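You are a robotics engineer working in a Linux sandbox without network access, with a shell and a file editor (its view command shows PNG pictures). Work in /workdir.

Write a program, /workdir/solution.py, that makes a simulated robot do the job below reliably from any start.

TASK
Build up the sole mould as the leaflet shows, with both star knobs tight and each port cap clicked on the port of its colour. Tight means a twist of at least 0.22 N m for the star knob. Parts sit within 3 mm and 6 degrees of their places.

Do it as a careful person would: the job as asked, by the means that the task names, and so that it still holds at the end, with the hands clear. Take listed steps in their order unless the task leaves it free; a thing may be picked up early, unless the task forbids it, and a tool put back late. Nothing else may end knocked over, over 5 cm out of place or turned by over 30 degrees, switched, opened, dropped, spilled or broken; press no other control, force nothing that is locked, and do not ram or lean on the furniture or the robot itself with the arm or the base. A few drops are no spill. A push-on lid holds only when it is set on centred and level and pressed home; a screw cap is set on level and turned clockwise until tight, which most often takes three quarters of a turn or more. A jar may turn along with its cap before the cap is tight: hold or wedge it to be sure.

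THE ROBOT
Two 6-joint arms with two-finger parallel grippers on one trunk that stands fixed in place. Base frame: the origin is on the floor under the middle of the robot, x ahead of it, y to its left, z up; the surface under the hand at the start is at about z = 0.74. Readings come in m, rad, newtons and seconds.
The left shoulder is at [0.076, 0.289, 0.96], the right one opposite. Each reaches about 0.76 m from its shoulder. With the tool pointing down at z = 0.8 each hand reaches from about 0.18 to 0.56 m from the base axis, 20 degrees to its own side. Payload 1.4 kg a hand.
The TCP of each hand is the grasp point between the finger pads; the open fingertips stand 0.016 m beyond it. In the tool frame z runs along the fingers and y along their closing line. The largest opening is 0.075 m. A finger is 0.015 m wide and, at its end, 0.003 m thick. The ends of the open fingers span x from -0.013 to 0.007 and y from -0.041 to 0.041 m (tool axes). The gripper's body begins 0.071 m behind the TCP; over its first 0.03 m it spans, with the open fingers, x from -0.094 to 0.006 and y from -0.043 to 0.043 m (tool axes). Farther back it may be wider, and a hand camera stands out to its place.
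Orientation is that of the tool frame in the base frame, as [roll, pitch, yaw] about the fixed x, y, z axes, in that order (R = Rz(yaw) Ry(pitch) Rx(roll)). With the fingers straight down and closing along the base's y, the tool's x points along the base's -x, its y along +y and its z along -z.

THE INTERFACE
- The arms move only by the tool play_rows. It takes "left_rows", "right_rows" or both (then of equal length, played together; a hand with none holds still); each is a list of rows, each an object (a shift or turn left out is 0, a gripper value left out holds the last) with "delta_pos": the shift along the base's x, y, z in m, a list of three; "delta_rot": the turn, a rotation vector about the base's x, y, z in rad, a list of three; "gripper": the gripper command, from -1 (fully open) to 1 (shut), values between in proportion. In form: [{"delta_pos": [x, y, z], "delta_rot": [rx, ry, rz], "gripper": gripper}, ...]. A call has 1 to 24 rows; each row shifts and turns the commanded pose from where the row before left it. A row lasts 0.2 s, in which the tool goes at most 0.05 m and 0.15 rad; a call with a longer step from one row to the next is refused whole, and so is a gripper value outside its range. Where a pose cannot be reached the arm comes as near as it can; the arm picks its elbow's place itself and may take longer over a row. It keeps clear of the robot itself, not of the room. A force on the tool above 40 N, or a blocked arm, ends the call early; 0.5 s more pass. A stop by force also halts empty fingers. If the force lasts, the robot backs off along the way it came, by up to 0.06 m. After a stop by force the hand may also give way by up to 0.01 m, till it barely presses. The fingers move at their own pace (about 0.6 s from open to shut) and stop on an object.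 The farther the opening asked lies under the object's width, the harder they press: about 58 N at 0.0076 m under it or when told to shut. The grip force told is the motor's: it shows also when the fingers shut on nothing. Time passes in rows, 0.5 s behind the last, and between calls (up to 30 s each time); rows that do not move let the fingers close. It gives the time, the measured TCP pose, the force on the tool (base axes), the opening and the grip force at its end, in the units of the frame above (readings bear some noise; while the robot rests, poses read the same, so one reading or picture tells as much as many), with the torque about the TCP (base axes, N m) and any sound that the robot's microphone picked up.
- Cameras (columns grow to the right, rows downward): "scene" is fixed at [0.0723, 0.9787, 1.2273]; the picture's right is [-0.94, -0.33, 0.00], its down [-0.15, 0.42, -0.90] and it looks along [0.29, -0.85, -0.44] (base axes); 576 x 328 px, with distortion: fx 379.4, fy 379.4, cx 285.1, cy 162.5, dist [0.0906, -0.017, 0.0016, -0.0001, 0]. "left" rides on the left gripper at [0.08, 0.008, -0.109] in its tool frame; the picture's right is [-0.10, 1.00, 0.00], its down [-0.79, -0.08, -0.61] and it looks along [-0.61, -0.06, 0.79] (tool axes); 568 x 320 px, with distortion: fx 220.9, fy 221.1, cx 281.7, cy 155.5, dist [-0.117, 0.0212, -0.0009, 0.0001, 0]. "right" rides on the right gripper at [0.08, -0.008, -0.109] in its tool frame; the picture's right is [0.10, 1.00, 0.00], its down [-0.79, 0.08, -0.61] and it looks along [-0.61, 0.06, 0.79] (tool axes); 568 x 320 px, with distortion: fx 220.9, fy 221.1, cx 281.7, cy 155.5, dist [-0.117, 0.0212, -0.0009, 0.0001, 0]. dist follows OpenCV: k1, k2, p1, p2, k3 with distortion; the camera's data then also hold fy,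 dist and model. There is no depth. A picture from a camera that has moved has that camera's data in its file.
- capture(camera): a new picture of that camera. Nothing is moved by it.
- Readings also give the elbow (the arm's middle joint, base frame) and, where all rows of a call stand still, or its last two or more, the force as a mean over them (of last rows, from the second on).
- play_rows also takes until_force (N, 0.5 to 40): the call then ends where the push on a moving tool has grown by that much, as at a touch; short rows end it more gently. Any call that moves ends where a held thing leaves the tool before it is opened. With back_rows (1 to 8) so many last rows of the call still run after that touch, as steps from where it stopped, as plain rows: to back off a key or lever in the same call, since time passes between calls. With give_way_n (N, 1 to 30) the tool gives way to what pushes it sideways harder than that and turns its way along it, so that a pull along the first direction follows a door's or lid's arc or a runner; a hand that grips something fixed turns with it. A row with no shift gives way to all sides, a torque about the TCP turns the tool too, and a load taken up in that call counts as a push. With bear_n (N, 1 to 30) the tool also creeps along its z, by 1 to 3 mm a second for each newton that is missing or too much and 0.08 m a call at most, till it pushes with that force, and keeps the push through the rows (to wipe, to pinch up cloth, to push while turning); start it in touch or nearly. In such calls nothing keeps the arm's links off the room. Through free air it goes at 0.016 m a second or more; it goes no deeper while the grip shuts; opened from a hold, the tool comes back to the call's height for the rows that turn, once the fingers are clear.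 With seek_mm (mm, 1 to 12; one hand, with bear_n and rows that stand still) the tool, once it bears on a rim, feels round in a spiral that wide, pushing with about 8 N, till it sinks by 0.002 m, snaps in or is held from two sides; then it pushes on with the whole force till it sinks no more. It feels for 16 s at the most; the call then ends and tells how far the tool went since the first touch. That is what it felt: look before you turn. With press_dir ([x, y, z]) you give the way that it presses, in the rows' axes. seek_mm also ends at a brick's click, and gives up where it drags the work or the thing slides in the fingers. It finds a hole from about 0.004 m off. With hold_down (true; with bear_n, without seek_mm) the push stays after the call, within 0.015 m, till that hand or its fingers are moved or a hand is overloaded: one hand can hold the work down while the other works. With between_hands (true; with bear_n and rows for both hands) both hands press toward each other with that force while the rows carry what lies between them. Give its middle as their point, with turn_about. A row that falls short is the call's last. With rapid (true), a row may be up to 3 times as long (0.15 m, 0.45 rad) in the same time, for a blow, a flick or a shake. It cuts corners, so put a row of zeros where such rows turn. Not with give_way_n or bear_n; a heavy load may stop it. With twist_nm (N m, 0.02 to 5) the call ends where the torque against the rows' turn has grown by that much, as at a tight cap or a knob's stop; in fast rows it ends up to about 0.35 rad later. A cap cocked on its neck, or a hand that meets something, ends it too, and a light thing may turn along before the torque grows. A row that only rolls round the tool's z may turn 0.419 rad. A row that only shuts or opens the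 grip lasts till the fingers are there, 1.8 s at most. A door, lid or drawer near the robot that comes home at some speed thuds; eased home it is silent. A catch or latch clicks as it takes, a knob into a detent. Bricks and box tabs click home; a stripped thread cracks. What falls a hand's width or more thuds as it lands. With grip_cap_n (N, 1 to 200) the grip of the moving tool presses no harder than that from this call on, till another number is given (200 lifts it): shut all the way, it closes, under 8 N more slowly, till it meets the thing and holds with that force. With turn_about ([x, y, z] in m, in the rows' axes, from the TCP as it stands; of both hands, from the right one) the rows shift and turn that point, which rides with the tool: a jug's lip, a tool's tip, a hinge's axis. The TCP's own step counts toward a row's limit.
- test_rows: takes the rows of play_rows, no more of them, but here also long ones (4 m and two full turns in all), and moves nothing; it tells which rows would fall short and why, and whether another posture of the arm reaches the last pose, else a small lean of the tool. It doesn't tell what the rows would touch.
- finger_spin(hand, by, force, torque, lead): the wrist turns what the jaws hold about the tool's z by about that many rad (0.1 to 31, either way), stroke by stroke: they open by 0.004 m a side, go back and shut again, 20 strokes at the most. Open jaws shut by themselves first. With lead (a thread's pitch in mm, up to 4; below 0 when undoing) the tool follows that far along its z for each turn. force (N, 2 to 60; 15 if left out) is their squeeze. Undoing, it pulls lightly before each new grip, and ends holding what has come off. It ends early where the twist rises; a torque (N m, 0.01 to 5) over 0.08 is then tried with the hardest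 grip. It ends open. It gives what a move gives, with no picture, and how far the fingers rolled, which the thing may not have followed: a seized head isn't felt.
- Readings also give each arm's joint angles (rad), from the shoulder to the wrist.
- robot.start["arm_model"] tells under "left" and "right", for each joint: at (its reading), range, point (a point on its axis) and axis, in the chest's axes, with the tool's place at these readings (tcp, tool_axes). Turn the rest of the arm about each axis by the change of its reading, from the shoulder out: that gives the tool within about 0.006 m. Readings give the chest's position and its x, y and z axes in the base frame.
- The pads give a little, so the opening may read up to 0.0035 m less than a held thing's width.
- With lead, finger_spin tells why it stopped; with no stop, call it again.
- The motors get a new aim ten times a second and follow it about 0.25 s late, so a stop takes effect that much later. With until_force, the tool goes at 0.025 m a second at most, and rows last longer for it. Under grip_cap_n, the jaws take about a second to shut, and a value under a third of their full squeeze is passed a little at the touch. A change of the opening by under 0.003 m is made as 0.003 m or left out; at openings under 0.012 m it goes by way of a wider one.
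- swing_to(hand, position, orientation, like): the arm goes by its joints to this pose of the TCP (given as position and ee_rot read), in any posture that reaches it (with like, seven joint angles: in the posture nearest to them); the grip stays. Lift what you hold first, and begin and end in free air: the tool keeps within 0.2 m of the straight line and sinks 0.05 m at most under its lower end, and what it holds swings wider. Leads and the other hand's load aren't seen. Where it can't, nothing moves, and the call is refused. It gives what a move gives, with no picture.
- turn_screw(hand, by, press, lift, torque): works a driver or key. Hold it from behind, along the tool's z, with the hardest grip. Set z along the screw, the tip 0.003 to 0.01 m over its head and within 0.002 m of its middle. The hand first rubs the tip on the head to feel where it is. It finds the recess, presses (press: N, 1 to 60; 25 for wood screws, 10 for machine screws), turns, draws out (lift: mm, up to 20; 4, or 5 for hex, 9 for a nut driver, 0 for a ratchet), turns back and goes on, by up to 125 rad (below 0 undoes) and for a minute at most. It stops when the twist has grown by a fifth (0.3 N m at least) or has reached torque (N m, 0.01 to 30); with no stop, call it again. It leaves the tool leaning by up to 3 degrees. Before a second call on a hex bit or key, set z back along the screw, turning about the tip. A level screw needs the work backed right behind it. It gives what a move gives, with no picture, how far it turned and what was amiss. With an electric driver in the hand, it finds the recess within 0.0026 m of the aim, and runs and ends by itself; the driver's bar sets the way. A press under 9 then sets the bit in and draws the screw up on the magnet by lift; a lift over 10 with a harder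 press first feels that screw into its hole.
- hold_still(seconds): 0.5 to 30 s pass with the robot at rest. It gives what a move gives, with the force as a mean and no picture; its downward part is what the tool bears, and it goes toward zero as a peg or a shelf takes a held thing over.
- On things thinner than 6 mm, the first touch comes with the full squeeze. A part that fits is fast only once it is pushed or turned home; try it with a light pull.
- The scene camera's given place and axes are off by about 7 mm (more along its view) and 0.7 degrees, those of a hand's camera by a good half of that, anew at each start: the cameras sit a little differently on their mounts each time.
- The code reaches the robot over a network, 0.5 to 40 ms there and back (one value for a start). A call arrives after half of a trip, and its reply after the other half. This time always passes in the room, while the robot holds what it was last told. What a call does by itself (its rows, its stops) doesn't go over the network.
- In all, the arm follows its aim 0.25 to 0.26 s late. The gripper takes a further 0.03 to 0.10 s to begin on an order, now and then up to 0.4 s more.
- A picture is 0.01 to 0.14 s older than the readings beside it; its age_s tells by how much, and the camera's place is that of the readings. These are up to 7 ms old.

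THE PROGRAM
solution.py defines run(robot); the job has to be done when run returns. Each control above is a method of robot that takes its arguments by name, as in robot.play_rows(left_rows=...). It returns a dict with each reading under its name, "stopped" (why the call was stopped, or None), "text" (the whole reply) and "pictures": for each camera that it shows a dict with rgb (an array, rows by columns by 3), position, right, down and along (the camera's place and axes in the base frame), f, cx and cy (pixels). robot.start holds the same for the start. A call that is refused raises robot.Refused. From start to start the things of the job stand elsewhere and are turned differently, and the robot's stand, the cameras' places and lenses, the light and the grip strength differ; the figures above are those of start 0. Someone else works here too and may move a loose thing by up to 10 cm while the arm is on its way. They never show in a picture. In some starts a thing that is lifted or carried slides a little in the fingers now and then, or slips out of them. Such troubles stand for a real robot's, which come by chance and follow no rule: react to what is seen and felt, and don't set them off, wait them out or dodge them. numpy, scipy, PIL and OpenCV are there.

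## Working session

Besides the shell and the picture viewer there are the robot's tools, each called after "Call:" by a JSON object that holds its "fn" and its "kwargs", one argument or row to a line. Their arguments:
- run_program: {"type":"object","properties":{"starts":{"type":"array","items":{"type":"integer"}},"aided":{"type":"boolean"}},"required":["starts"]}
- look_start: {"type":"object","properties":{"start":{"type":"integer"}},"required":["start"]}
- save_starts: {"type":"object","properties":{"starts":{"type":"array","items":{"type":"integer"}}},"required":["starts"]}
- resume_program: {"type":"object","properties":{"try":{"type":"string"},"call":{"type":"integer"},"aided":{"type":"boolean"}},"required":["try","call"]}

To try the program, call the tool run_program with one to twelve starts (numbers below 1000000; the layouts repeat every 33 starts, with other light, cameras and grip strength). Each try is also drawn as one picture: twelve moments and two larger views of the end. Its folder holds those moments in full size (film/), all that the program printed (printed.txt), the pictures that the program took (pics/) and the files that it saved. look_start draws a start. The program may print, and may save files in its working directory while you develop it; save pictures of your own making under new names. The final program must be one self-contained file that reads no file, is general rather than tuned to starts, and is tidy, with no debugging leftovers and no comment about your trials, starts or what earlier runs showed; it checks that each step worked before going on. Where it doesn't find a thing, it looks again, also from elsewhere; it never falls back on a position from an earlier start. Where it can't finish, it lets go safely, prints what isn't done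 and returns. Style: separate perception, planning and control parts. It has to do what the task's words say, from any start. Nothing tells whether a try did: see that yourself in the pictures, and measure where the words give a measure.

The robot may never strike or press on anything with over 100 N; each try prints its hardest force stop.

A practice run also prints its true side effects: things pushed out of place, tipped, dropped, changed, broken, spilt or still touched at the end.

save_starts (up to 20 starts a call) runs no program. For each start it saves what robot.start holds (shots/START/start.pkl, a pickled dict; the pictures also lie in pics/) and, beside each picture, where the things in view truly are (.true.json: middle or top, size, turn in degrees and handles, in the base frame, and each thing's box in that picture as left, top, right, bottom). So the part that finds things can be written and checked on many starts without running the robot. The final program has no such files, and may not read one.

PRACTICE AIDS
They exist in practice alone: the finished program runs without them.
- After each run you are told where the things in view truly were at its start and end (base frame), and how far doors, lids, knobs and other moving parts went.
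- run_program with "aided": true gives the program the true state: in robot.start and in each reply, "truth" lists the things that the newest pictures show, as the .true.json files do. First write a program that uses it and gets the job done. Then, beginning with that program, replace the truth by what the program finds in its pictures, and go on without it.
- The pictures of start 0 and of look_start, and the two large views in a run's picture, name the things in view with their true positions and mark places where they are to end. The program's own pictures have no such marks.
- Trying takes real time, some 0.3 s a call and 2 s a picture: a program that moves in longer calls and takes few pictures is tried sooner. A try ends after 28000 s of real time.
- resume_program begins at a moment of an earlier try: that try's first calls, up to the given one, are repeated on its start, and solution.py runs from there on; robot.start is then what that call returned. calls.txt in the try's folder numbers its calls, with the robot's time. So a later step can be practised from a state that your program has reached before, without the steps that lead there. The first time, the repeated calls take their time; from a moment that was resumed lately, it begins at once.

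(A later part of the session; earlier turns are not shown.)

View /workdir/v/a.png

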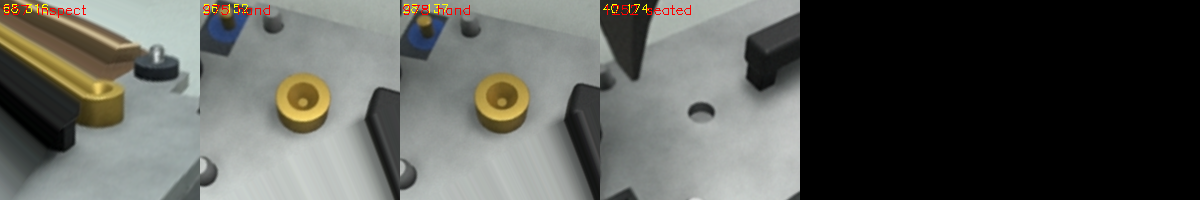

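```bash
cd /workdir && cat build.sh && cat stub.py && wc -l src/*.py && cat src/h_job.py
```

```text
#!/bin/bash
cd /workdir; cat src/*.py > sol.py
import sys; sys.path.insert(0,'/workdir')
from devrun import *
def run(robot): full(robot)
   160 src/a_geometry.py
   190 src/b_robot.py
   222 src/c_mould.py
   351 src/d_vision.py
   597 src/e_scene.py
   300 src/f_planning.py
   232 src/g_control.py
   561 src/h_job.py
  2613 total


# ======================================================================================
# The job
# ======================================================================================

# Tool poses (x, y, z, yaw, tilt) from which each hand surveys the table; the last one is its place of rest.
SURVEY = {
    'right': [(.30, -.22, .90, 0, -15), (.38, -.22, .90, 0, -10), (.46, -.22, .90, 0, 0), (.54, -.20, .90, 0, 18),
              (.48, -.05, .90, 0, 18), (.39, -.05, .90, 0, 0), (.31, -.04, .90, 0, -15), (.32, .07, .94, 30, 12),
              (.40, .04, .92, 100, 10), (.33, .0, .95, 110, 0), (.42, -.12, .92, 90, -10), (.40, -.16, .90, -80, -10),
              (.30, -.44, .95, -30, 0)],
    'left': [(.30, .14, .93, 0, -15), (.40, .14, .93, 0, -3), (.50, .14, .92, 0, 15), (.42, .08, .92, 60, -5),
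             (.51, .30, .92, 0, 10), (.40, .30, .96, 0, -4), (.30, .32, .93, 0, -15), (.38, .30, .92, 80, -10),
             (.30, .50, .93, 0, -10), (.39, .50, .93, 0, 0), (.48, .50, .92, 0, 15), (.42, .42, .92, -70, -5),
             (.34, .30, .93, -60, -10), (.28, .52, .95, 35, 0)],
}
# Where a part is aimed, relative to its seat, in one try after another.
AIMS = np.vstack([np.zeros((2, 2)), circle(0, 0, 1.8, 6)[[0, 3, 1, 4, 2, 5]], circle(0, 0, 3.4, 2)]) * MM
GRAVITY = 9.81
KNOB_PITCH = 1.25 * MM
KNOB_TORQUE = .5     # N m; the leaflet asks for 0.22 at least
CAP_PUSHES = range(6, 39, 4)
# After the steps of one kind, a light part that lies loose in its seat is looked at again.
REVIEWS = {'pin': 'vent', 'knob': 'sprue', 'blue cap': 'sprue'}


def survey_pose(x, y, z, yaw, tilt):
    return tool_pose((x, y, z), yaw * DEG, tilt * DEG)


def show(d):
    return (d * [1e3, 1e3, 1e3, 57.3, 57.3, 57.3]).round(1)


class Lost(Trouble):
    """A part is nowhere to be seen."""


class Job:
    def __init__(self, robot):
        start = robot.start
        calibration = Calibration({hand: Linkage(hand, start['chest position']) for hand in HANDS},
                                  {hand: inv(read_pose(start, hand)) @ picture_pose(start['pictures'][hand]) for hand in HANDS})
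        self.scene = Scene(calibration, [step.kind for step in STEPS])
        self.arms = {hand: Arm(robot, hand, calibration) for hand in HANDS}
        self.working, self.to_do, self.done = None, list(STEPS), defaultdict(list)

    def note(self, *words):
        print(*words)

    def keep(self, *things):
        pass

    # ---- getting about and looking -----------------------------------------------------------

    def survey(self):
        """Pictures the whole table, calibrates the arms from those pictures and finds the parts."""
        views = []
        self.arms['right'].follow([self.arms['right'].linkage.angles(survey_pose(*SURVEY['right'][-1]))])
        for hand, arm in self.arms.items():
            for place in SURVEY[hand]:
                arm.follow([arm.linkage.angles(survey_pose(*place))])
                views.append(arm.look())
        self.scene.calibrate(views)
        self.scene.search(views)
        self.keep('survey', None, views, None)
        for part in self.scene.parts:
            if part.missing:
                self.note('missing', part.name)
                self.follow_hints(part)

    def travel(self, hand, T, opening=None):
        """Takes an arm to a pose over everything, after the other arm has gone to rest."""
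        if self.working not in (None, hand):
            self.rest()
        self.working, arm, part = hand, self.arms[hand], self.held_by(hand)
        points = [gripper_skin(round(width, 3)) for width in (arm.width, opening) if width is not None]
        if part:
            radius, corners = part.kind.radius, part.kind.corners
            inner = grid_points(-radius, radius, -radius, radius, .012, corners[:, 2].min())
            points.append(apply(part.grasp.held, np.vstack([corners, inner[part.kind.shape.solids.distance(inner) < 8 * MM]])))
        for clearance in (CLEARANCE, 4 * CLEARANCE):
            up, onward = Planner(self.scene).way(hand, arm.posture, arm.posture_for(T), np.vstack(points), clearance)
            try:
                if opening is not None and opening > arm.width + 3 * MM and up:
                    arm.follow(up)
                    up = []
                return arm.follow(up + onward, .6 if part or clearance > CLEARANCE else 1., opening)
            except Blocked as trouble:
                self.note(trouble)
                if clearance > CLEARANCE:
                    raise

    def held_by(self, hand):
        return next((part for part in self.scene.parts if part.hand == hand), None)

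    def rest(self):
        if self.working:
            self.travel(self.working, survey_pose(*SURVEY[self.working][-1]))
        self.working = None

    def look(self, hand):
        view, part = self.arms[hand].look(), self.held_by(hand)
        self.scene.locate([view])
        view.base = self.scene.follow(view, part.kind.shape.solids.placed(view.tool @ part.grasp.held, 2 * MM) if part else Solids([]))
        return view

    def close_views(self, point, count, distance, before=(), axis=np.zeros(3)):
        """Adds to some pictures of a place more from near by and from other sides, by choice along an axis."""
        options, views = Planner(self.scene).viewpoints(point, distance), list(before)

        def cost(option):
            strain, hand, T, way = option
            alike = sum(3 * max(0, 1 - norm(way - unit(view.camera[:3, 3] - point))) for view in views)
            return (strain + alike + (np.arccos(way[2]) / DEG - 38) ** 2 / 300 + .5 * (hand != self.working) - 4 * abs(way @ axis)
                    + .1 * norm(self.scene.calibration.angles(hand, T) - self.arms[hand].posture))

        for _ in range(count if options else 0):
            _, hand, T, _ = min(options, key=cost)
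            self.travel(hand, T, OPEN)
            views.append(self.look(hand))
        self.scene.locate(views)
        return views

    def overview(self):
        views = []
        for hand in sorted(HANDS, key=lambda hand: hand != self.working):
            for place in SURVEY[hand]:
                self.travel(hand, survey_pose(*place), OPEN)
                views.append(self.look(hand))
        self.scene.locate(views)
        return views

    # ---- finding a part ------------------------------------------------------------------------

    def inspect(self, part, spot, yaw=None):
        """Looks closely for a part at a spot, and takes its pose from there. Tells whether it is there."""
        kind, scene, last, views, axis = part.kind, self.scene, [part.pose] * part.loose, [], np.zeros(3)
        for count in (2, 1, 1):
            views = self.close_views(spot, count, max(.175, 2 * kind.radius), views, axis)
            finds = [scene.examine(views, part, spot, yaw if kind.symmetry == 1 else None, Relief(scene.fixtures()))]
            finds += [scene.confirm(views, part, T, doubt_about(T, kind.middle, (2, 2, .5), (1, 1, 2)))
                      for T in last + [T for T in scene.rack_places(part.name) if norm((T[:3, 3] - spot)[:2]) < 15 * MM]]
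            finds = [find for find in finds if find and not scene.taken(kind, find.pose, part)]
            find = max(finds, key=lambda find: find.score, default=None)
            self.note('  inspect', part.name, [f'{f.share:.2f}' for f in finds], find and
                      f'paint {find.paint:.2f} ends {find.ends:.1f} lean {lean_of(find.pose) / DEG:.0f} {(apply(find.pose, kind.middle) - spot) * 1e3}')
            self.keep('inspect', part.name, views, find.pose if find else shift(*spot))
            if not find or not kind.accepts(find, -.15) or kind.accepts(find, .05) and (not kind.ends or find.ends > .7):
                break
            axis = find.pose[:3, 2] * bool(kind.ends)
        part.pose = None
        if find and kind.accepts(find):
            part.lay(find.pose)
        for other in list(scene.gone(views)):
            if other is not part:
                self.note('  gone', other.name)
                other.pose = None
        return part.loose

    def follow_hints(self, part):
        hints = self.scene.hints.get(part.name, [])
        while hints:
            if self.inspect(part, *hints.pop(0)):
                return True
        return False

    def locate(self, part, step):
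        """Finds where a part is now: where it was last, on its seat, near its last place, or anywhere on the table."""
        scene = self.scene

        def check():
            return part.loose and self.inspect(part, part.spot, yaw_of(part.pose)) or self.follow_hints(part)

        by_seat = part.spot is not None and norm((part.spot - apply(scene.base @ step.seat, part.kind.middle))[:2]) < 15 * MM
        if by_seat and step.kind != 'knob':
            height = self.view_seat(part, step, step.seat)
            if height is not None:
                if not step.fastened:
                    self.check_seat(part, step, step.seat, height)
                return
        if check():
            return
        for distance in (.22, .28) if part.spot is not None else ():
            (x, y, _), reach = part.spot, .65 * distance
            views = self.close_views(part.spot, 4, distance)
            self.keep('near', part.name, views, shift(*part.spot))
            scene.search(views, (x - reach, x + reach, y - reach, y + reach), part)
            if check():
                return
        for _ in range(2):
            views = self.overview()
            self.keep('overview', part.name, views, None)
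            scene.search(views, wanted=part)
            if check():
                return
            scene.voids.clear()
        raise Lost(f'the {part.name} is not to be seen')

    # ---- taking and setting down -----------------------------------------------------------------

    def grip(self, part, hand, T, grasp):
        arm, kind = self.arms[hand], part.kind
        self.travel(hand, shift(z=HOVER) @ T @ grasp.tool, grasp.opening)
        view = self.look(hand)
        find = self.scene.confirm([view], part, T, doubt_about(T, kind.middle, (1, 1, .3), (.3, .3, 1)))
        self.note('  before', f'{find.share:.2f} paint {find.paint:.2f}', show(difference(find.pose, T)))
        self.keep('before', part.name, [view], find.pose)
        if not kind.accepts(find, -.12) and find.share < .75:
            raise Trouble(f'the {part.name} is no longer there')
        goal = find.pose @ grasp.tool
        arm.line(shift(z=14 * MM) @ goal)
        arm.line(shift(z=3 * MM) @ goal, 5 * MM)
        arm.settle(goal, .7 * MM)
        self.note('  at grasp', show(difference(goal, arm.tool)))
        held = inv(arm.tool) @ find.pose
        if norm(difference(goal, arm.tool)[:3]) > 4 * MM or not -6 * MM < arm.close() - grasp.width < 5 * MM:
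            self.note('  missed', arm.width)
            self.scene.mishaps.append(goal)
            self.scene.voids += [apply(find.pose, kind.middle)] * (arm.width < 3 * MM)
            arm.open(grasp.opening)
            arm.line(shift(z=HOVER) @ goal)
            raise Trouble(f'the fingers missed the {part.name}')
        self.note('  width', arm.width, grasp.width)
        part.hand, part.grasp = hand, grasp._replace(tool=inv(shift(y=-(held @ grasp.contact)[1, 3]) @ held))
        part.down = -arm.tool[2, :3]
        arm.hold(kind.mass)

    def pick_up(self, part):
        arm = self.arms[part.hand]
        arm.bear(shift(z=HOVER) @ arm.tool, -part.kind.mass * GRAVITY, stride=8 * MM)
        self.check_grasp(part, (1, .5, .5), (1.5, 2, 3))

    def check_grasp(self, part, mm=(.5, .3, .5), degrees=(.5, 1, 1)):
        """Looks how a part sits between the fingers. Gives the base's pose as the same picture shows it.

        What looks like a slide has to show against a second background too.
        """
        arm, views, doubt = self.arms[part.hand], [self.look(part.hand)], spread(np.array(mm), np.array(degrees))
        steady, slid = self.scene.in_hand(views, part, doubt)
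        if slid and not part.kind.mass:
            T = arm.tool
            arm.lift(20 * MM)
            views.append(self.look(part.hand))
            arm.line(T, 7 * MM)
            steady, slid = self.scene.in_hand(views, part, doubt)
        find, view = slid or steady, views[0]
        self.note('  in hand', len(views), 'SLID' if slid else '', f'{find.share:.2f} p{find.paint:.2f} e{find.ends:.1f}', show(difference(find.pose @ part.grasp.contact, part.grasp.held @ part.grasp.contact)),
                  'base', None if view.base is None else show(difference(view.base, self.scene.base))[:3])
        self.keep('hand', part.name, views, view.tool @ find.pose)
        part.grasp, part.down = part.grasp._replace(tool=inv(find.pose)), -view.tool[2, :3]
        return self.scene.base if view.base is None else view.base

    def correct_grasp(self, part, rise):
        """Takes note that a held part is higher than it looks: it is nearer to the camera, along the same ray."""
        tool, T = self.arms[part.hand].tool, self.held_pose(part)
        ray = apply(T, part.kind.middle) - (tool @ self.scene.calibration.mount(part.hand))[:3, 3]
        part.grasp = part.grasp._replace(tool=inv(shift(*ray * rise / min(ray[2], -.6 * norm(ray))) @ T) @ tool)

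    def held_pose(self, part):
        return self.arms[part.hand].tool @ part.grasp.held

    def let_go(self, part):
        """Takes the strain out of the arm, opens the fingers and lifts them clear."""
        arm = self.arms[part.hand]
        arm.bear(arm.tool, part.kind.mass * GRAVITY)
        part.lay(self.held_pose(part))
        part.hand = None
        arm.open(min(part.grasp.opening, part.grasp.width + 14 * MM))
        arm.line(shift(z=HOVER) @ arm.tool, 10 * MM)

    def set_down(self, part, T):
        arm, kind = self.arms[part.hand], part.kind
        self.travel(part.hand, shift(z=25 * MM) @ T @ part.grasp.tool)
        self.check_grasp(part)
        arm.line(shift(z=7 * MM) @ T @ part.grasp.tool)
        arm.lower(T @ part.grasp.tool, apply(T, kind.middle), lambda height: 0)
        self.let_go(part)
        pitch = min(kind.rests, key=lambda pitch: abs(pitch - lean_of(T)))
        part.lay(kind.resting(*part.spot[:2], apply(T, kind.corners)[:, 2].min(),
                              np.arctan2(-T[1, 2], -T[0, 2]) if np.sin(pitch) > .1 else yaw_of(T), pitch))

    def set_aside(self, part):
        self.set_down(part, Route(Planner(self.scene, part), part).aside(part.hand, part.grasp))

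    def set_below(self, part):
        T = self.held_pose(part)
        corners = apply(T, part.kind.corners)
        T = shift(z=(self.scene.relief().at(corners) - corners[:, 2]).max()) @ T
        self.arms[part.hand].lower(T @ part.grasp.tool, apply(T, part.kind.middle), lambda height: 0)
        self.let_go(part)

    def free_hand(self, part):
        """Puts a part on a free spot, or else on whatever lies below. If it has slipped out, takes note of where that was."""
        arm = self.arms[part.hand]
        for way in (self.set_aside, self.set_aside, self.set_below):
            if part.hand and arm.holds:
                with contextlib.suppress(Trouble):
                    way(part)
        if part.hand:
            spot = apply(self.held_pose(part), part.kind.middle)
            part.pose, part.hand, part.spot = None, None, np.r_[spot[:2], self.scene.relief().at(spot) + .01]
            arm.open(arm.width + 12 * MM)
            arm.lift(20 * MM)

    # ---- fitting a part ----------------------------------------------------------------------------

    def insert(self, part, step, seat):
        """Brings a held part onto its seat, given in the base's frame. Tells whether it went there."""
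        arm, scene, heavy = self.arms[part.hand], self.scene, part.kind.mass > 0
        self.travel(part.hand, shift(z=step.hover) @ scene.base @ seat @ part.grasp.tool)
        self.check_grasp(part)
        entered = 0
        for aim in AIMS:
            arm.line(shift(z=step.entry + 8 * MM) @ scene.base @ seat @ part.grasp.tool, 5 * MM)
            seen = self.check_grasp(part) @ seat
            T = shift(*apply(turn(2, yaw_of(arm.tool)), (*aim, 0))) @ seen
            above = shift(z=step.entry + 2.5 * MM) @ T @ part.grasp.tool
            if arm.settle(above, .4 * MM, 4) > 4 * MM:
                self.note('  stuck over seat', show(difference(arm.tool, above)))
                break
            self.note('  over seat', show(difference(self.held_pose(part), shift(z=step.entry) @ T)))
            arm.snapped = False
            height = arm.lower(T @ part.grasp.tool, apply(T, part.kind.middle), lambda height: 0 if height < 0 else 2 if heavy else 4,
                               step.engaged - 2 * MM if heavy else step.release or -np.inf)
            if part.name == 'knob':
                fitted = self.start_thread(part, shift(z=height) @ T)
            elif part.name.endswith('cap'):
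                fitted = height < step.engaged and self.click_on(part, T)
            else:
                fitted = height < step.engaged and (not heavy or self.work_down(part, step, seen))
            self.note('  fitted', fitted, round(height * 1e3, 1))
            if fitted:
                return True
            arm.bear(shift(z=step.entry + 5 * MM) @ T @ part.grasp.tool, stride=5 * MM)
            entered += height < step.engaged
            if entered > 2:
                break
            if height > step.engaged and not heavy and 3 * MM < abs(step.entry - MM - height) < 8 * MM:
                self.note('  corrected')
                self.correct_grasp(part, .7 * (step.entry - MM - height))
        arm.bear(shift(z=step.hover) @ scene.base @ seat @ part.grasp.tool, stride=5 * MM)
        scene.mishaps.append(scene.base @ seat @ part.grasp.tool)
        return False

    def work_down(self, part, step, T):
        """Takes a ring or the plate down its pins; a ring is kept to the outside. Tells whether it lies flat on its seat."""
        arm, outward = self.arms[part.hand], T[:3, 1] * np.sign(step.seat[1, 3])
        for _ in range(4):
            arm.stir(T @ part.grasp.tool, apply(T, part.kind.middle), 2 * outward)
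            self.check_grasp(part)
            held = self.held_pose(part)
            height = (apply(held, part.kind.middle) - apply(T, part.kind.middle))[2]
            self.note('  worked down', round(height * 1e3, 1), show(difference(held, T)))
            if height < 2.5 * MM and lean_of(held) < 1.8 * DEG:
                return True
            arm.bear(shift(z=min(height + 10 * MM, step.engaged - 3 * MM)) @ T @ part.grasp.tool)
        return False

    def click_on(self, part, T):
        """Pushes a cap home until it is heard to snap. Tells whether it is fast."""
        arm, at = self.arms[part.hand], apply(T, part.kind.middle)
        for push in CAP_PUSHES:
            if arm.snapped or arm.bear(shift(z=-MM) @ T @ part.grasp.tool, push, at):
                break
            self.note(f'    push {push}', arm.snapped, arm.reply[part.hand + '_wrist_force'], show(difference(self.held_pose(part), T)))
        return arm.snapped or arm.is_held_down()

    def start_thread(self, part, T):
        """Turns a knob that stands on its stud, and tells by a light pull whether the thread has taken."""
        arm = self.arms[part.hand]
        arm.sweep([T @ shift(z=-2 * MM) @ turn(2, -angle) @ part.grasp.tool for angle in np.arange(STROKE_STEP, FIRST_TURN, STROKE_STEP)], 3.)
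        return arm.is_held_down()

    def press(self, part, seat, height):
        """Pushes a part that stands too high down with the fingertips."""
        top = apply(self.scene.base @ seat, (0, 0, part.kind.corners[:, 2].max()))
        hand, T = Planner(self.scene, part).poke(top, part.kind.bore)
        arm = self.arms[hand]
        self.travel(hand, shift(z=height + 25 * MM) @ T, part.kind.bore)
        self.look(hand)
        arm.line(shift(z=height + 6 * MM) @ T, 5 * MM)
        arm.settle(shift(z=height + 4 * MM) @ T)
        arm.lower(T, top, lambda height: 10 * (height > 0))
        arm.bear(shift(z=25 * MM) @ T, stride=8 * MM)

    def view_seat(self, part, step, seat):
        """Looks from several sides for a part on or over its seat. Gives its height there, or None."""
        kind, scene = part.kind, self.scene
        part.lay(shift(z=step.entry) @ scene.base @ seat)
        views = [self.look(self.working)]
        for count, least in zip((1, 2), (.4, .25) if kind.paint == 'steel' else (.6, .45)):
            views = self.close_views(apply(scene.base @ seat, kind.middle), count, max(.175, 2 * kind.radius), views)
            find, height = scene.on_seat(views, part, seat, step.entry + 4 * MM)
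            self.note('  on seat', len(views), f'{find.share:.2f} paint {find.paint:.2f} ends {find.ends:.1f} height {height * 1e3:.1f}')
            self.keep('seated', part.name, views, find.pose)
            if find.share > least and height < step.play:
                break
        if find.share < (least if height < step.play else .45) or find.ends < -.7:
            return None
        part.lay(find.pose)
        return height

    def check_seat(self, part, step, seat, height):
        """Takes a part that was seen at some height over its seat for seated, if need be after pressing it home."""
        for _ in range(0 if part.kind.mass else 2):
            if height is not None and height > step.play:
                self.press(part, seat, height)
                height = self.view_seat(part, step, seat)
        if height is not None and height < step.play:
            part.seat = seat

    def choose(self, step):
        """Of several like parts, the one that lies as far to the left as this seat does among theirs."""
        parts = [p for p in self.scene.parts if p.name == step.kind and p.seat is None]
        seats = sorted([s for s in STEPS if s.kind == step.kind][-len(parts):], key=lambda s: (self.scene.base @ s.seat)[1, 3])
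        parts.sort(key=lambda p: 0 if p.spot is None else p.spot[1])
        return next(part for part, other in zip(parts, seats) if other is step)

    def carry(self, part, step):
        """Takes a part one stage on its way: onto its seat, or to a spot where it can be taken better."""
        for tight in (False, True):
            route = Route(Planner(self.scene, part, tight), part, step)
            cost, hand, T, grasp = route.pick()
            if np.isfinite(cost):
                break
        else:
            raise Trouble(f'no way to take the {part.name} to its seat')
        self.note(part.name, hand, f'tight {tight} cost {cost:.1f} tilt {np.arccos(-(T @ grasp.tool)[2, 2]) / DEG:.0f} touch {grasp.touch * 1e3}')
        self.grip(part, hand, T, grasp)
        offset = difference(T, self.scene.base @ step.seat)[:3]
        if step.fastened and norm(offset[:2]) < 5 * MM and offset[2] < step.entry + 4 * MM and self.arms[hand].is_held_down():
            return self.leave_fastened(part, step, np.clip(offset[2], 0, step.entry))
        self.pick_up(part)
        at_seat, T = route.put(hand, part.grasp)
        if not at_seat:
            return self.set_down(part, T)
        seat = step.seat @ inv(route.seat) @ T
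        if not self.insert(part, step, seat):
            raise Trouble(f'the {part.name} does not go in')
        if part.name == 'knob':
            return self.leave_fastened(part, step, step.entry)
        self.let_go(part)
        return self.check_seat(part, step, seat, self.view_seat(part, step, seat))

    def leave_fastened(self, part, step, height):
        """Lets go of a part that has held against a pull. A knob may be that high up its stud."""
        self.let_go(part)
        part.seat = shift(z=height * (part.name == 'knob')) @ step.seat

    def install(self, part, step):
        """Seats a part, in as many stages and tries as it takes."""
        self.scene.mishaps, self.scene.voids = [], []
        for _ in range(12):
            try:
                if part.hand:
                    self.free_hand(part)
                self.locate(part, step)
                if part.seat is None:
                    self.carry(part, step)
            except Lost:
                raise
            except Trouble as trouble:
                self.note(trouble)
            if part.seat is not None:
                return
        raise Trouble(f'the {part.name} does not go onto its seat')

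    def review(self, part, step):
        """Looks again at a part that was seated, and seats it anew if it has been disturbed."""
        part.lay(self.scene.pose_of(part))
        part.seat = None
        self.install(part, step)

    # ---- clamping ----------------------------------------------------------------------------------

    def turn_knob(self, part, turns):
        """Gives a knob some turns, stroke by stroke: clockwise, or back if below 0. Tells whether it got tight before that."""
        hand, tools = Planner(self.scene, part).stroke(part.kind, self.scene.base @ part.seat)
        arm, opening, tight = self.arms[hand], part.kind.grips[0][1] + GAP, False
        way, most, torque = (1, 2 * np.pi * turns, KNOB_TORQUE) if turns > 0 else (-1, -2 * np.pi * turns, 2 * KNOB_TORQUE)
        tools = tools[::way]
        self.travel(hand, shift(z=HOVER) @ self.scene.base @ part.seat @ tools[0], opening)
        seen = self.look(hand).base
        base = self.scene.base if seen is None else seen
        while most > 0 and not tight:
            stroke = base @ part.seat @ tools[:2 + int(most / STROKE_STEP)]
            arm.line(shift(z=3 * MM) @ stroke[0])
            arm.settle(stroke[0], .7 * MM)
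            if abs(arm.close() - part.kind.grips[0][1]) > 6 * MM:
                arm.open(opening)
                break
            turned, tight = arm.twist(stroke[1:], torque)
            self.note('  stroke', round(turned / DEG), tight, arm.width, arm.reply[hand + '_moment'][2])
            most -= max(turned, STROKE_STEP)
            part.seat = shift(z=-way * turned / (2 * np.pi) * KNOB_PITCH) @ part.seat
            arm.bear(arm.tool)
            arm.open(opening)
            if most > 0 and not tight:
                arm.follow([arm.posture_for(shift(z=3 * MM) @ T) for T in stroke[::-1]])
        arm.line(shift(z=HOVER) @ arm.tool, 10 * MM)
        return tight

    def screw_down(self, part, step, turns=None):
        """Gives a knob some turns, or else makes it tight on its collar. After a failure it is looked at and tried anew."""
        for _ in range(4):
            with contextlib.suppress(Trouble):
                tight = self.turn_knob(part, turns or 8)
                height = part.seat[2, 3] - step.seat[2, 3]
                self.note('knob', tight, round(height * 1e3, 1))
                if (height < step.entry - (turns - 1) * KNOB_PITCH) if turns else tight and height < step.play:
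                    return
            self.review(part, step)
        raise Trouble('a knob does not get tight')

    def clamp(self, first, second):
        """Tightens the knobs, each given with its step, in turn.

        A single knob levers the plate's far end up. So the second is run down most of the way before the first
        touches, and the first is eased again so that the second need not pry against it.
        """
        self.screw_down(*second, turns=4.5)
        self.screw_down(*first)
        with contextlib.suppress(Trouble):
            self.turn_knob(first[0], -.27)
        for knob in (second, first, second, first):
            self.screw_down(*knob)

    # ---- the whole job -------------------------------------------------------------------------------

    def build(self):
        self.survey()
        while self.to_do:
            name, done = self.to_do[0].kind, self.done
            for step in [step for step in self.to_do if step.kind == name]:
                done[name].append((self.choose(step), step))
                self.install(*done[name][-1])
            if name == 'knob':
                self.clamp(*done[name])
            for part, step in done[REVIEWS.get(name)]:
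                self.review(part, step)
            del self.to_do[:len(done[name])]

    def stand_clear(self):
        for part in self.scene.parts:
            if part.hand:
                self.free_hand(part)
        if self.working:
            self.arms[self.working].open(self.arms[self.working].width + 10 * MM)
        self.rest()


def run(robot):
    job = Job(robot)
    for stage in (job.build, job.stand_clear):
        try:
            stage()
        except Trouble as trouble:
            print(f'Stopped: {trouble}.')
    print('Not done: ' + ', '.join(step.kind for step in job.to_do) if job.to_do else 'The mould is built up.')
```

```bash
cd /workdir && cat devrun.py && cat kv.py && cat lg.sh && cat nm.sh
```

```text
"""Dev harness: logs calls and kept views."""
import sys,pickle,time,traceback,os,glob,re
os.environ['OMP_NUM_THREADS']=os.environ['OPENBLAS_NUM_THREADS']='1'
from sol import *
cv2.setNumThreads(1); Find.__new__.__defaults__=(0,); Grasp.__new__.__defaults__=(.075,)
np.set_printoptions(precision=1,suppress=True,linewidth=200)
TN={'heel':'heel insert','waist':'waist insert','toe':'toe insert','vent':'vent plug','pin':'guide pin','outer ring':'outer side ring','inner ring':'inner side ring','plate':'core plate','sprue':'sprue bush','collar':'clamp collar','knob':'star knob','red cap':'red port cap','blue cap':'blue port cap'}
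class Spy:
    def __init__(s,r): s.r=r; s.start=r.start; s.Refused=r.Refused; s.f=open('texts.txt','w'); s.n=0; s.truth=None; s.last=None
    def __getattr__(s,name):
        def f(**k):
            out=getattr(s.r,name)(**k); s.n+=1; s.truth=out.get('truth',s.truth)
            if name!='capture':
                s.last=out; h=k.get('hand') or ('left' if 'left_rows' in k else 'right')
                t=out['text']; t=' '.join(l for l in t.split('\n') if not l.startswith(('left_','right_','chest','clock','left joints allow','right joints allow')))
                s.f.write(f"{s.n} {name} {[(a,len(b) if a.endswith('rows') else b) for a,b in k.items()]} {out.get('stopped')} F{out.get(h+'_wrist_force')} M{out.get(h+'_moment')} w{out.get(h+'_grip_width')} | {t[:400]}\n"); s.f.flush()
            return out
        return f
class DevJob(Job):
    def __init__(s,robot,resume=None):
        s.spy=Spy(robot); s.spy.note=s.note; s.out=open('log.txt','w'); s.k=open('kept.pkl','wb')
        if resume is None: Job.__init__(s,s.spy); return
        run,n=resume; d=pickle.load(open(glob.glob(f'/workdir/runs/{run}*')[0]+f'/snap{n}.pkl','rb'))
        s.__dict__.update(d); s.spy.n=n; s.arms={h:Arm(s.spy,h,s.scene.calibration) for h in HANDS}
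        for p in s.scene.parts: p.kind=KINDS[p.name]; p.grasp=None
        s.scene.mishaps=[]; s.scene.voids=[]
        s.to_do=STEPS[sum(p.seat is not None for p in s.scene.parts):]; s.survey=lambda:None
        s.done=defaultdict(list)
        for p in s.scene.parts:
            if p.seat is not None and p.name!=s.to_do[0].kind: s.done[p.name].append((p,min((x for x in STEPS if x.kind==p.name),key=lambda x:norm(x.seat[:2,3]-p.seat[:2,3]))))
    def note(s,*w): print(f'[{s.spy.n}]',*w,file=s.out,flush=True)
    def keep(s,*t): pickle.dump((s.spy.n,*t),s.k); s.k.flush()
    def snap(s,name=None):
        if name: pickle.dump(s.scene,open(name+'.pkl','wb'))
        else: pickle.dump({k:v for k,v in s.__dict__.items() if k not in('spy','out','k','arms','survey','done','to_do')},open(f'snap{s.spy.n}.pkl','wb')); s.note('snap')
    def check_grasp(s,part,*a):
        g0=part.grasp; r=Job.check_grasp(s,part,*a); tr=s.spy.truth
        if tr:
            tr=tr['things'] if isinstance(tr,dict) else tr; T=s.held_pose(part); m=apply(T,part.kind.middle)
            c=[t for t in tr if t['name']==TN[part.name] and norm(t['centre']-m)<.04]; b=[t for t in tr if t['name']=='mould base']
            if b: s.spy.true_base=flat(*b[0]['centre'][:2],.762,b[0]['yaw']*DEG)
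            B=s.spy.__dict__.get('true_base')
            if c and B is not None:
                t=min(c,key=lambda t:norm(t['centre']-m)); x=apply(s.scene.base@inv(B),t['centre'])
                s.note('      true-est (tool axes)',s.arms[part.hand].tool[:3,:3].T@(x-m)*1e3,'tilt',t['tilt'],'est',round(lean_of(T)/DEG,1))
                s.keep('truth',part.name,[],dict(g0=tuple(g0),doubt=a,centre=x,t=t,dyaw=yaw_of(s.scene.base@inv(B))))
        return r
    def install(s,part,step):
        s.snap(); s.note('STEP',[k for k,x in enumerate(STEPS) if x is step][0],step.kind,'t',s.spy.last and s.spy.last['clock'])
        Job.install(s,part,step); s.truly(step.kind)
    def truly(s,name):
        if not s.spy.truth: return
        s.spy.capture(camera='scene'); tr=s.spy.truth
        tr=tr['things'] if isinstance(tr,dict) else tr
        b=[t for t in tr if t['name']=='mould base']
        if not b: return
        B=flat(*b[0]['centre'][:2],.762,b[0]['yaw']*DEG)
        for t in tr:
            x=apply(inv(B),t['centre'])*1e3
            if t['name']==TN[name] and abs(x[0])<140 and abs(x[1])<80: s.note('  TRUE',name,x,'z',(np.array(t['foot_top_z'])-.762)*1e3,'tilt',t['tilt'],'yaw',t['yaw']-b[0]['yaw'])
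def guarded(job,f):
    try: f()
    except Exception: job.note(traceback.format_exc()[-700:]); print('EXC')
    job.snap('scene')
def full(robot,resume=None,steps=None):
    job=DevJob(robot,resume); t=time.time()
    if steps: job.to_do=job.to_do[:steps]
    for stage in (job.build,job.stand_clear):
        try: stage()
        except Exception as e: job.note(traceback.format_exc()[-900:]); print('STOP',repr(e)[:100])
    job.note('END',[s.kind for s in job.to_do],'real',round(time.time()-t),'cpu',round(time.process_time()),'MB',__import__('resource').getrusage(0).ru_maxrss//1024); print('left',len(job.to_do)); job.snap('scene')
from dev import *
import sys
def kept(run):
    f=open(glob.glob(f'/workdir/runs/{run}*')[0]+'/kept.pkl','rb'); out=[]
    while True:
        try: out.append(pickle.load(f))
        except EOFError: return out
def scene(run): return pickle.load(open(glob.glob(f'/workdir/runs/{run}*')[0]+'/scene.pkl','rb'))
if __name__=='__main__':
    K=kept(sys.argv[1])
    if len(sys.argv)==2: print([(k[0],k[1],k[2]) for k in K])
    else:
        ims=[]; full='f' in sys.argv; bare='b' in sys.argv
        for n,tag,name,V,T in K:
            if str(n) in sys.argv[2:]:
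                kind=KINDS[name]
                for v in V:
                    items=[] if bare else [(kind.shape,T)]
                    if full: ims.append(overlay(v,items,1))
                    else: ims.append(zoom(v,apply(T,kind.middle),max(.022,kind.radius*1.4),300,items))
                    cv2.putText(ims[-1],f'{n} {tag}',(2,28),0,.45,(255,255,0),1)
        save(grid(ims,2 if full else 4))
#!/bin/bash
# lg.sh run step [lines] : log of one step
awk -v s="$2" '/ STEP /{on=($3==s)} on' /workdir/runs/$1/log.txt | grep -v "snap$" | sed 's/  */ /g' | cut -c1-${4:-130} | head -${3:-70}
#!/bin/bash
# nm.sh prefix : near misses per run
for r in /workdir/runs/$1*; do echo -n "$(basename $r): "; awk '/ STEP /{s=$3} /fitted False/{f[s]++} /worked down/{w[s]++} /^\[[0-9]*\] (the|a|no|out|missing) /{m=$0; sub(/^\[[0-9]*\] /,"",m); gsub(/the /,"",m); printf "%s:%s; ", s, substr(m,1,28)} /stuck over/{printf "%s:stuck; ",s} /gone/{printf "%s:gone %s; ",s,$3} / tight True/{printf "%s:tight; ",s} /END/{e=$0} END{for(k in f) if(f[k]>1) printf "f%s=%d ",k,f[k]; for(k in w) if(w[k]>1) printf "w%s=%d ",k,w[k]; sub(/.*END/,"",e); print "|" e}' $r/log.txt | cut -c1-420; done
```

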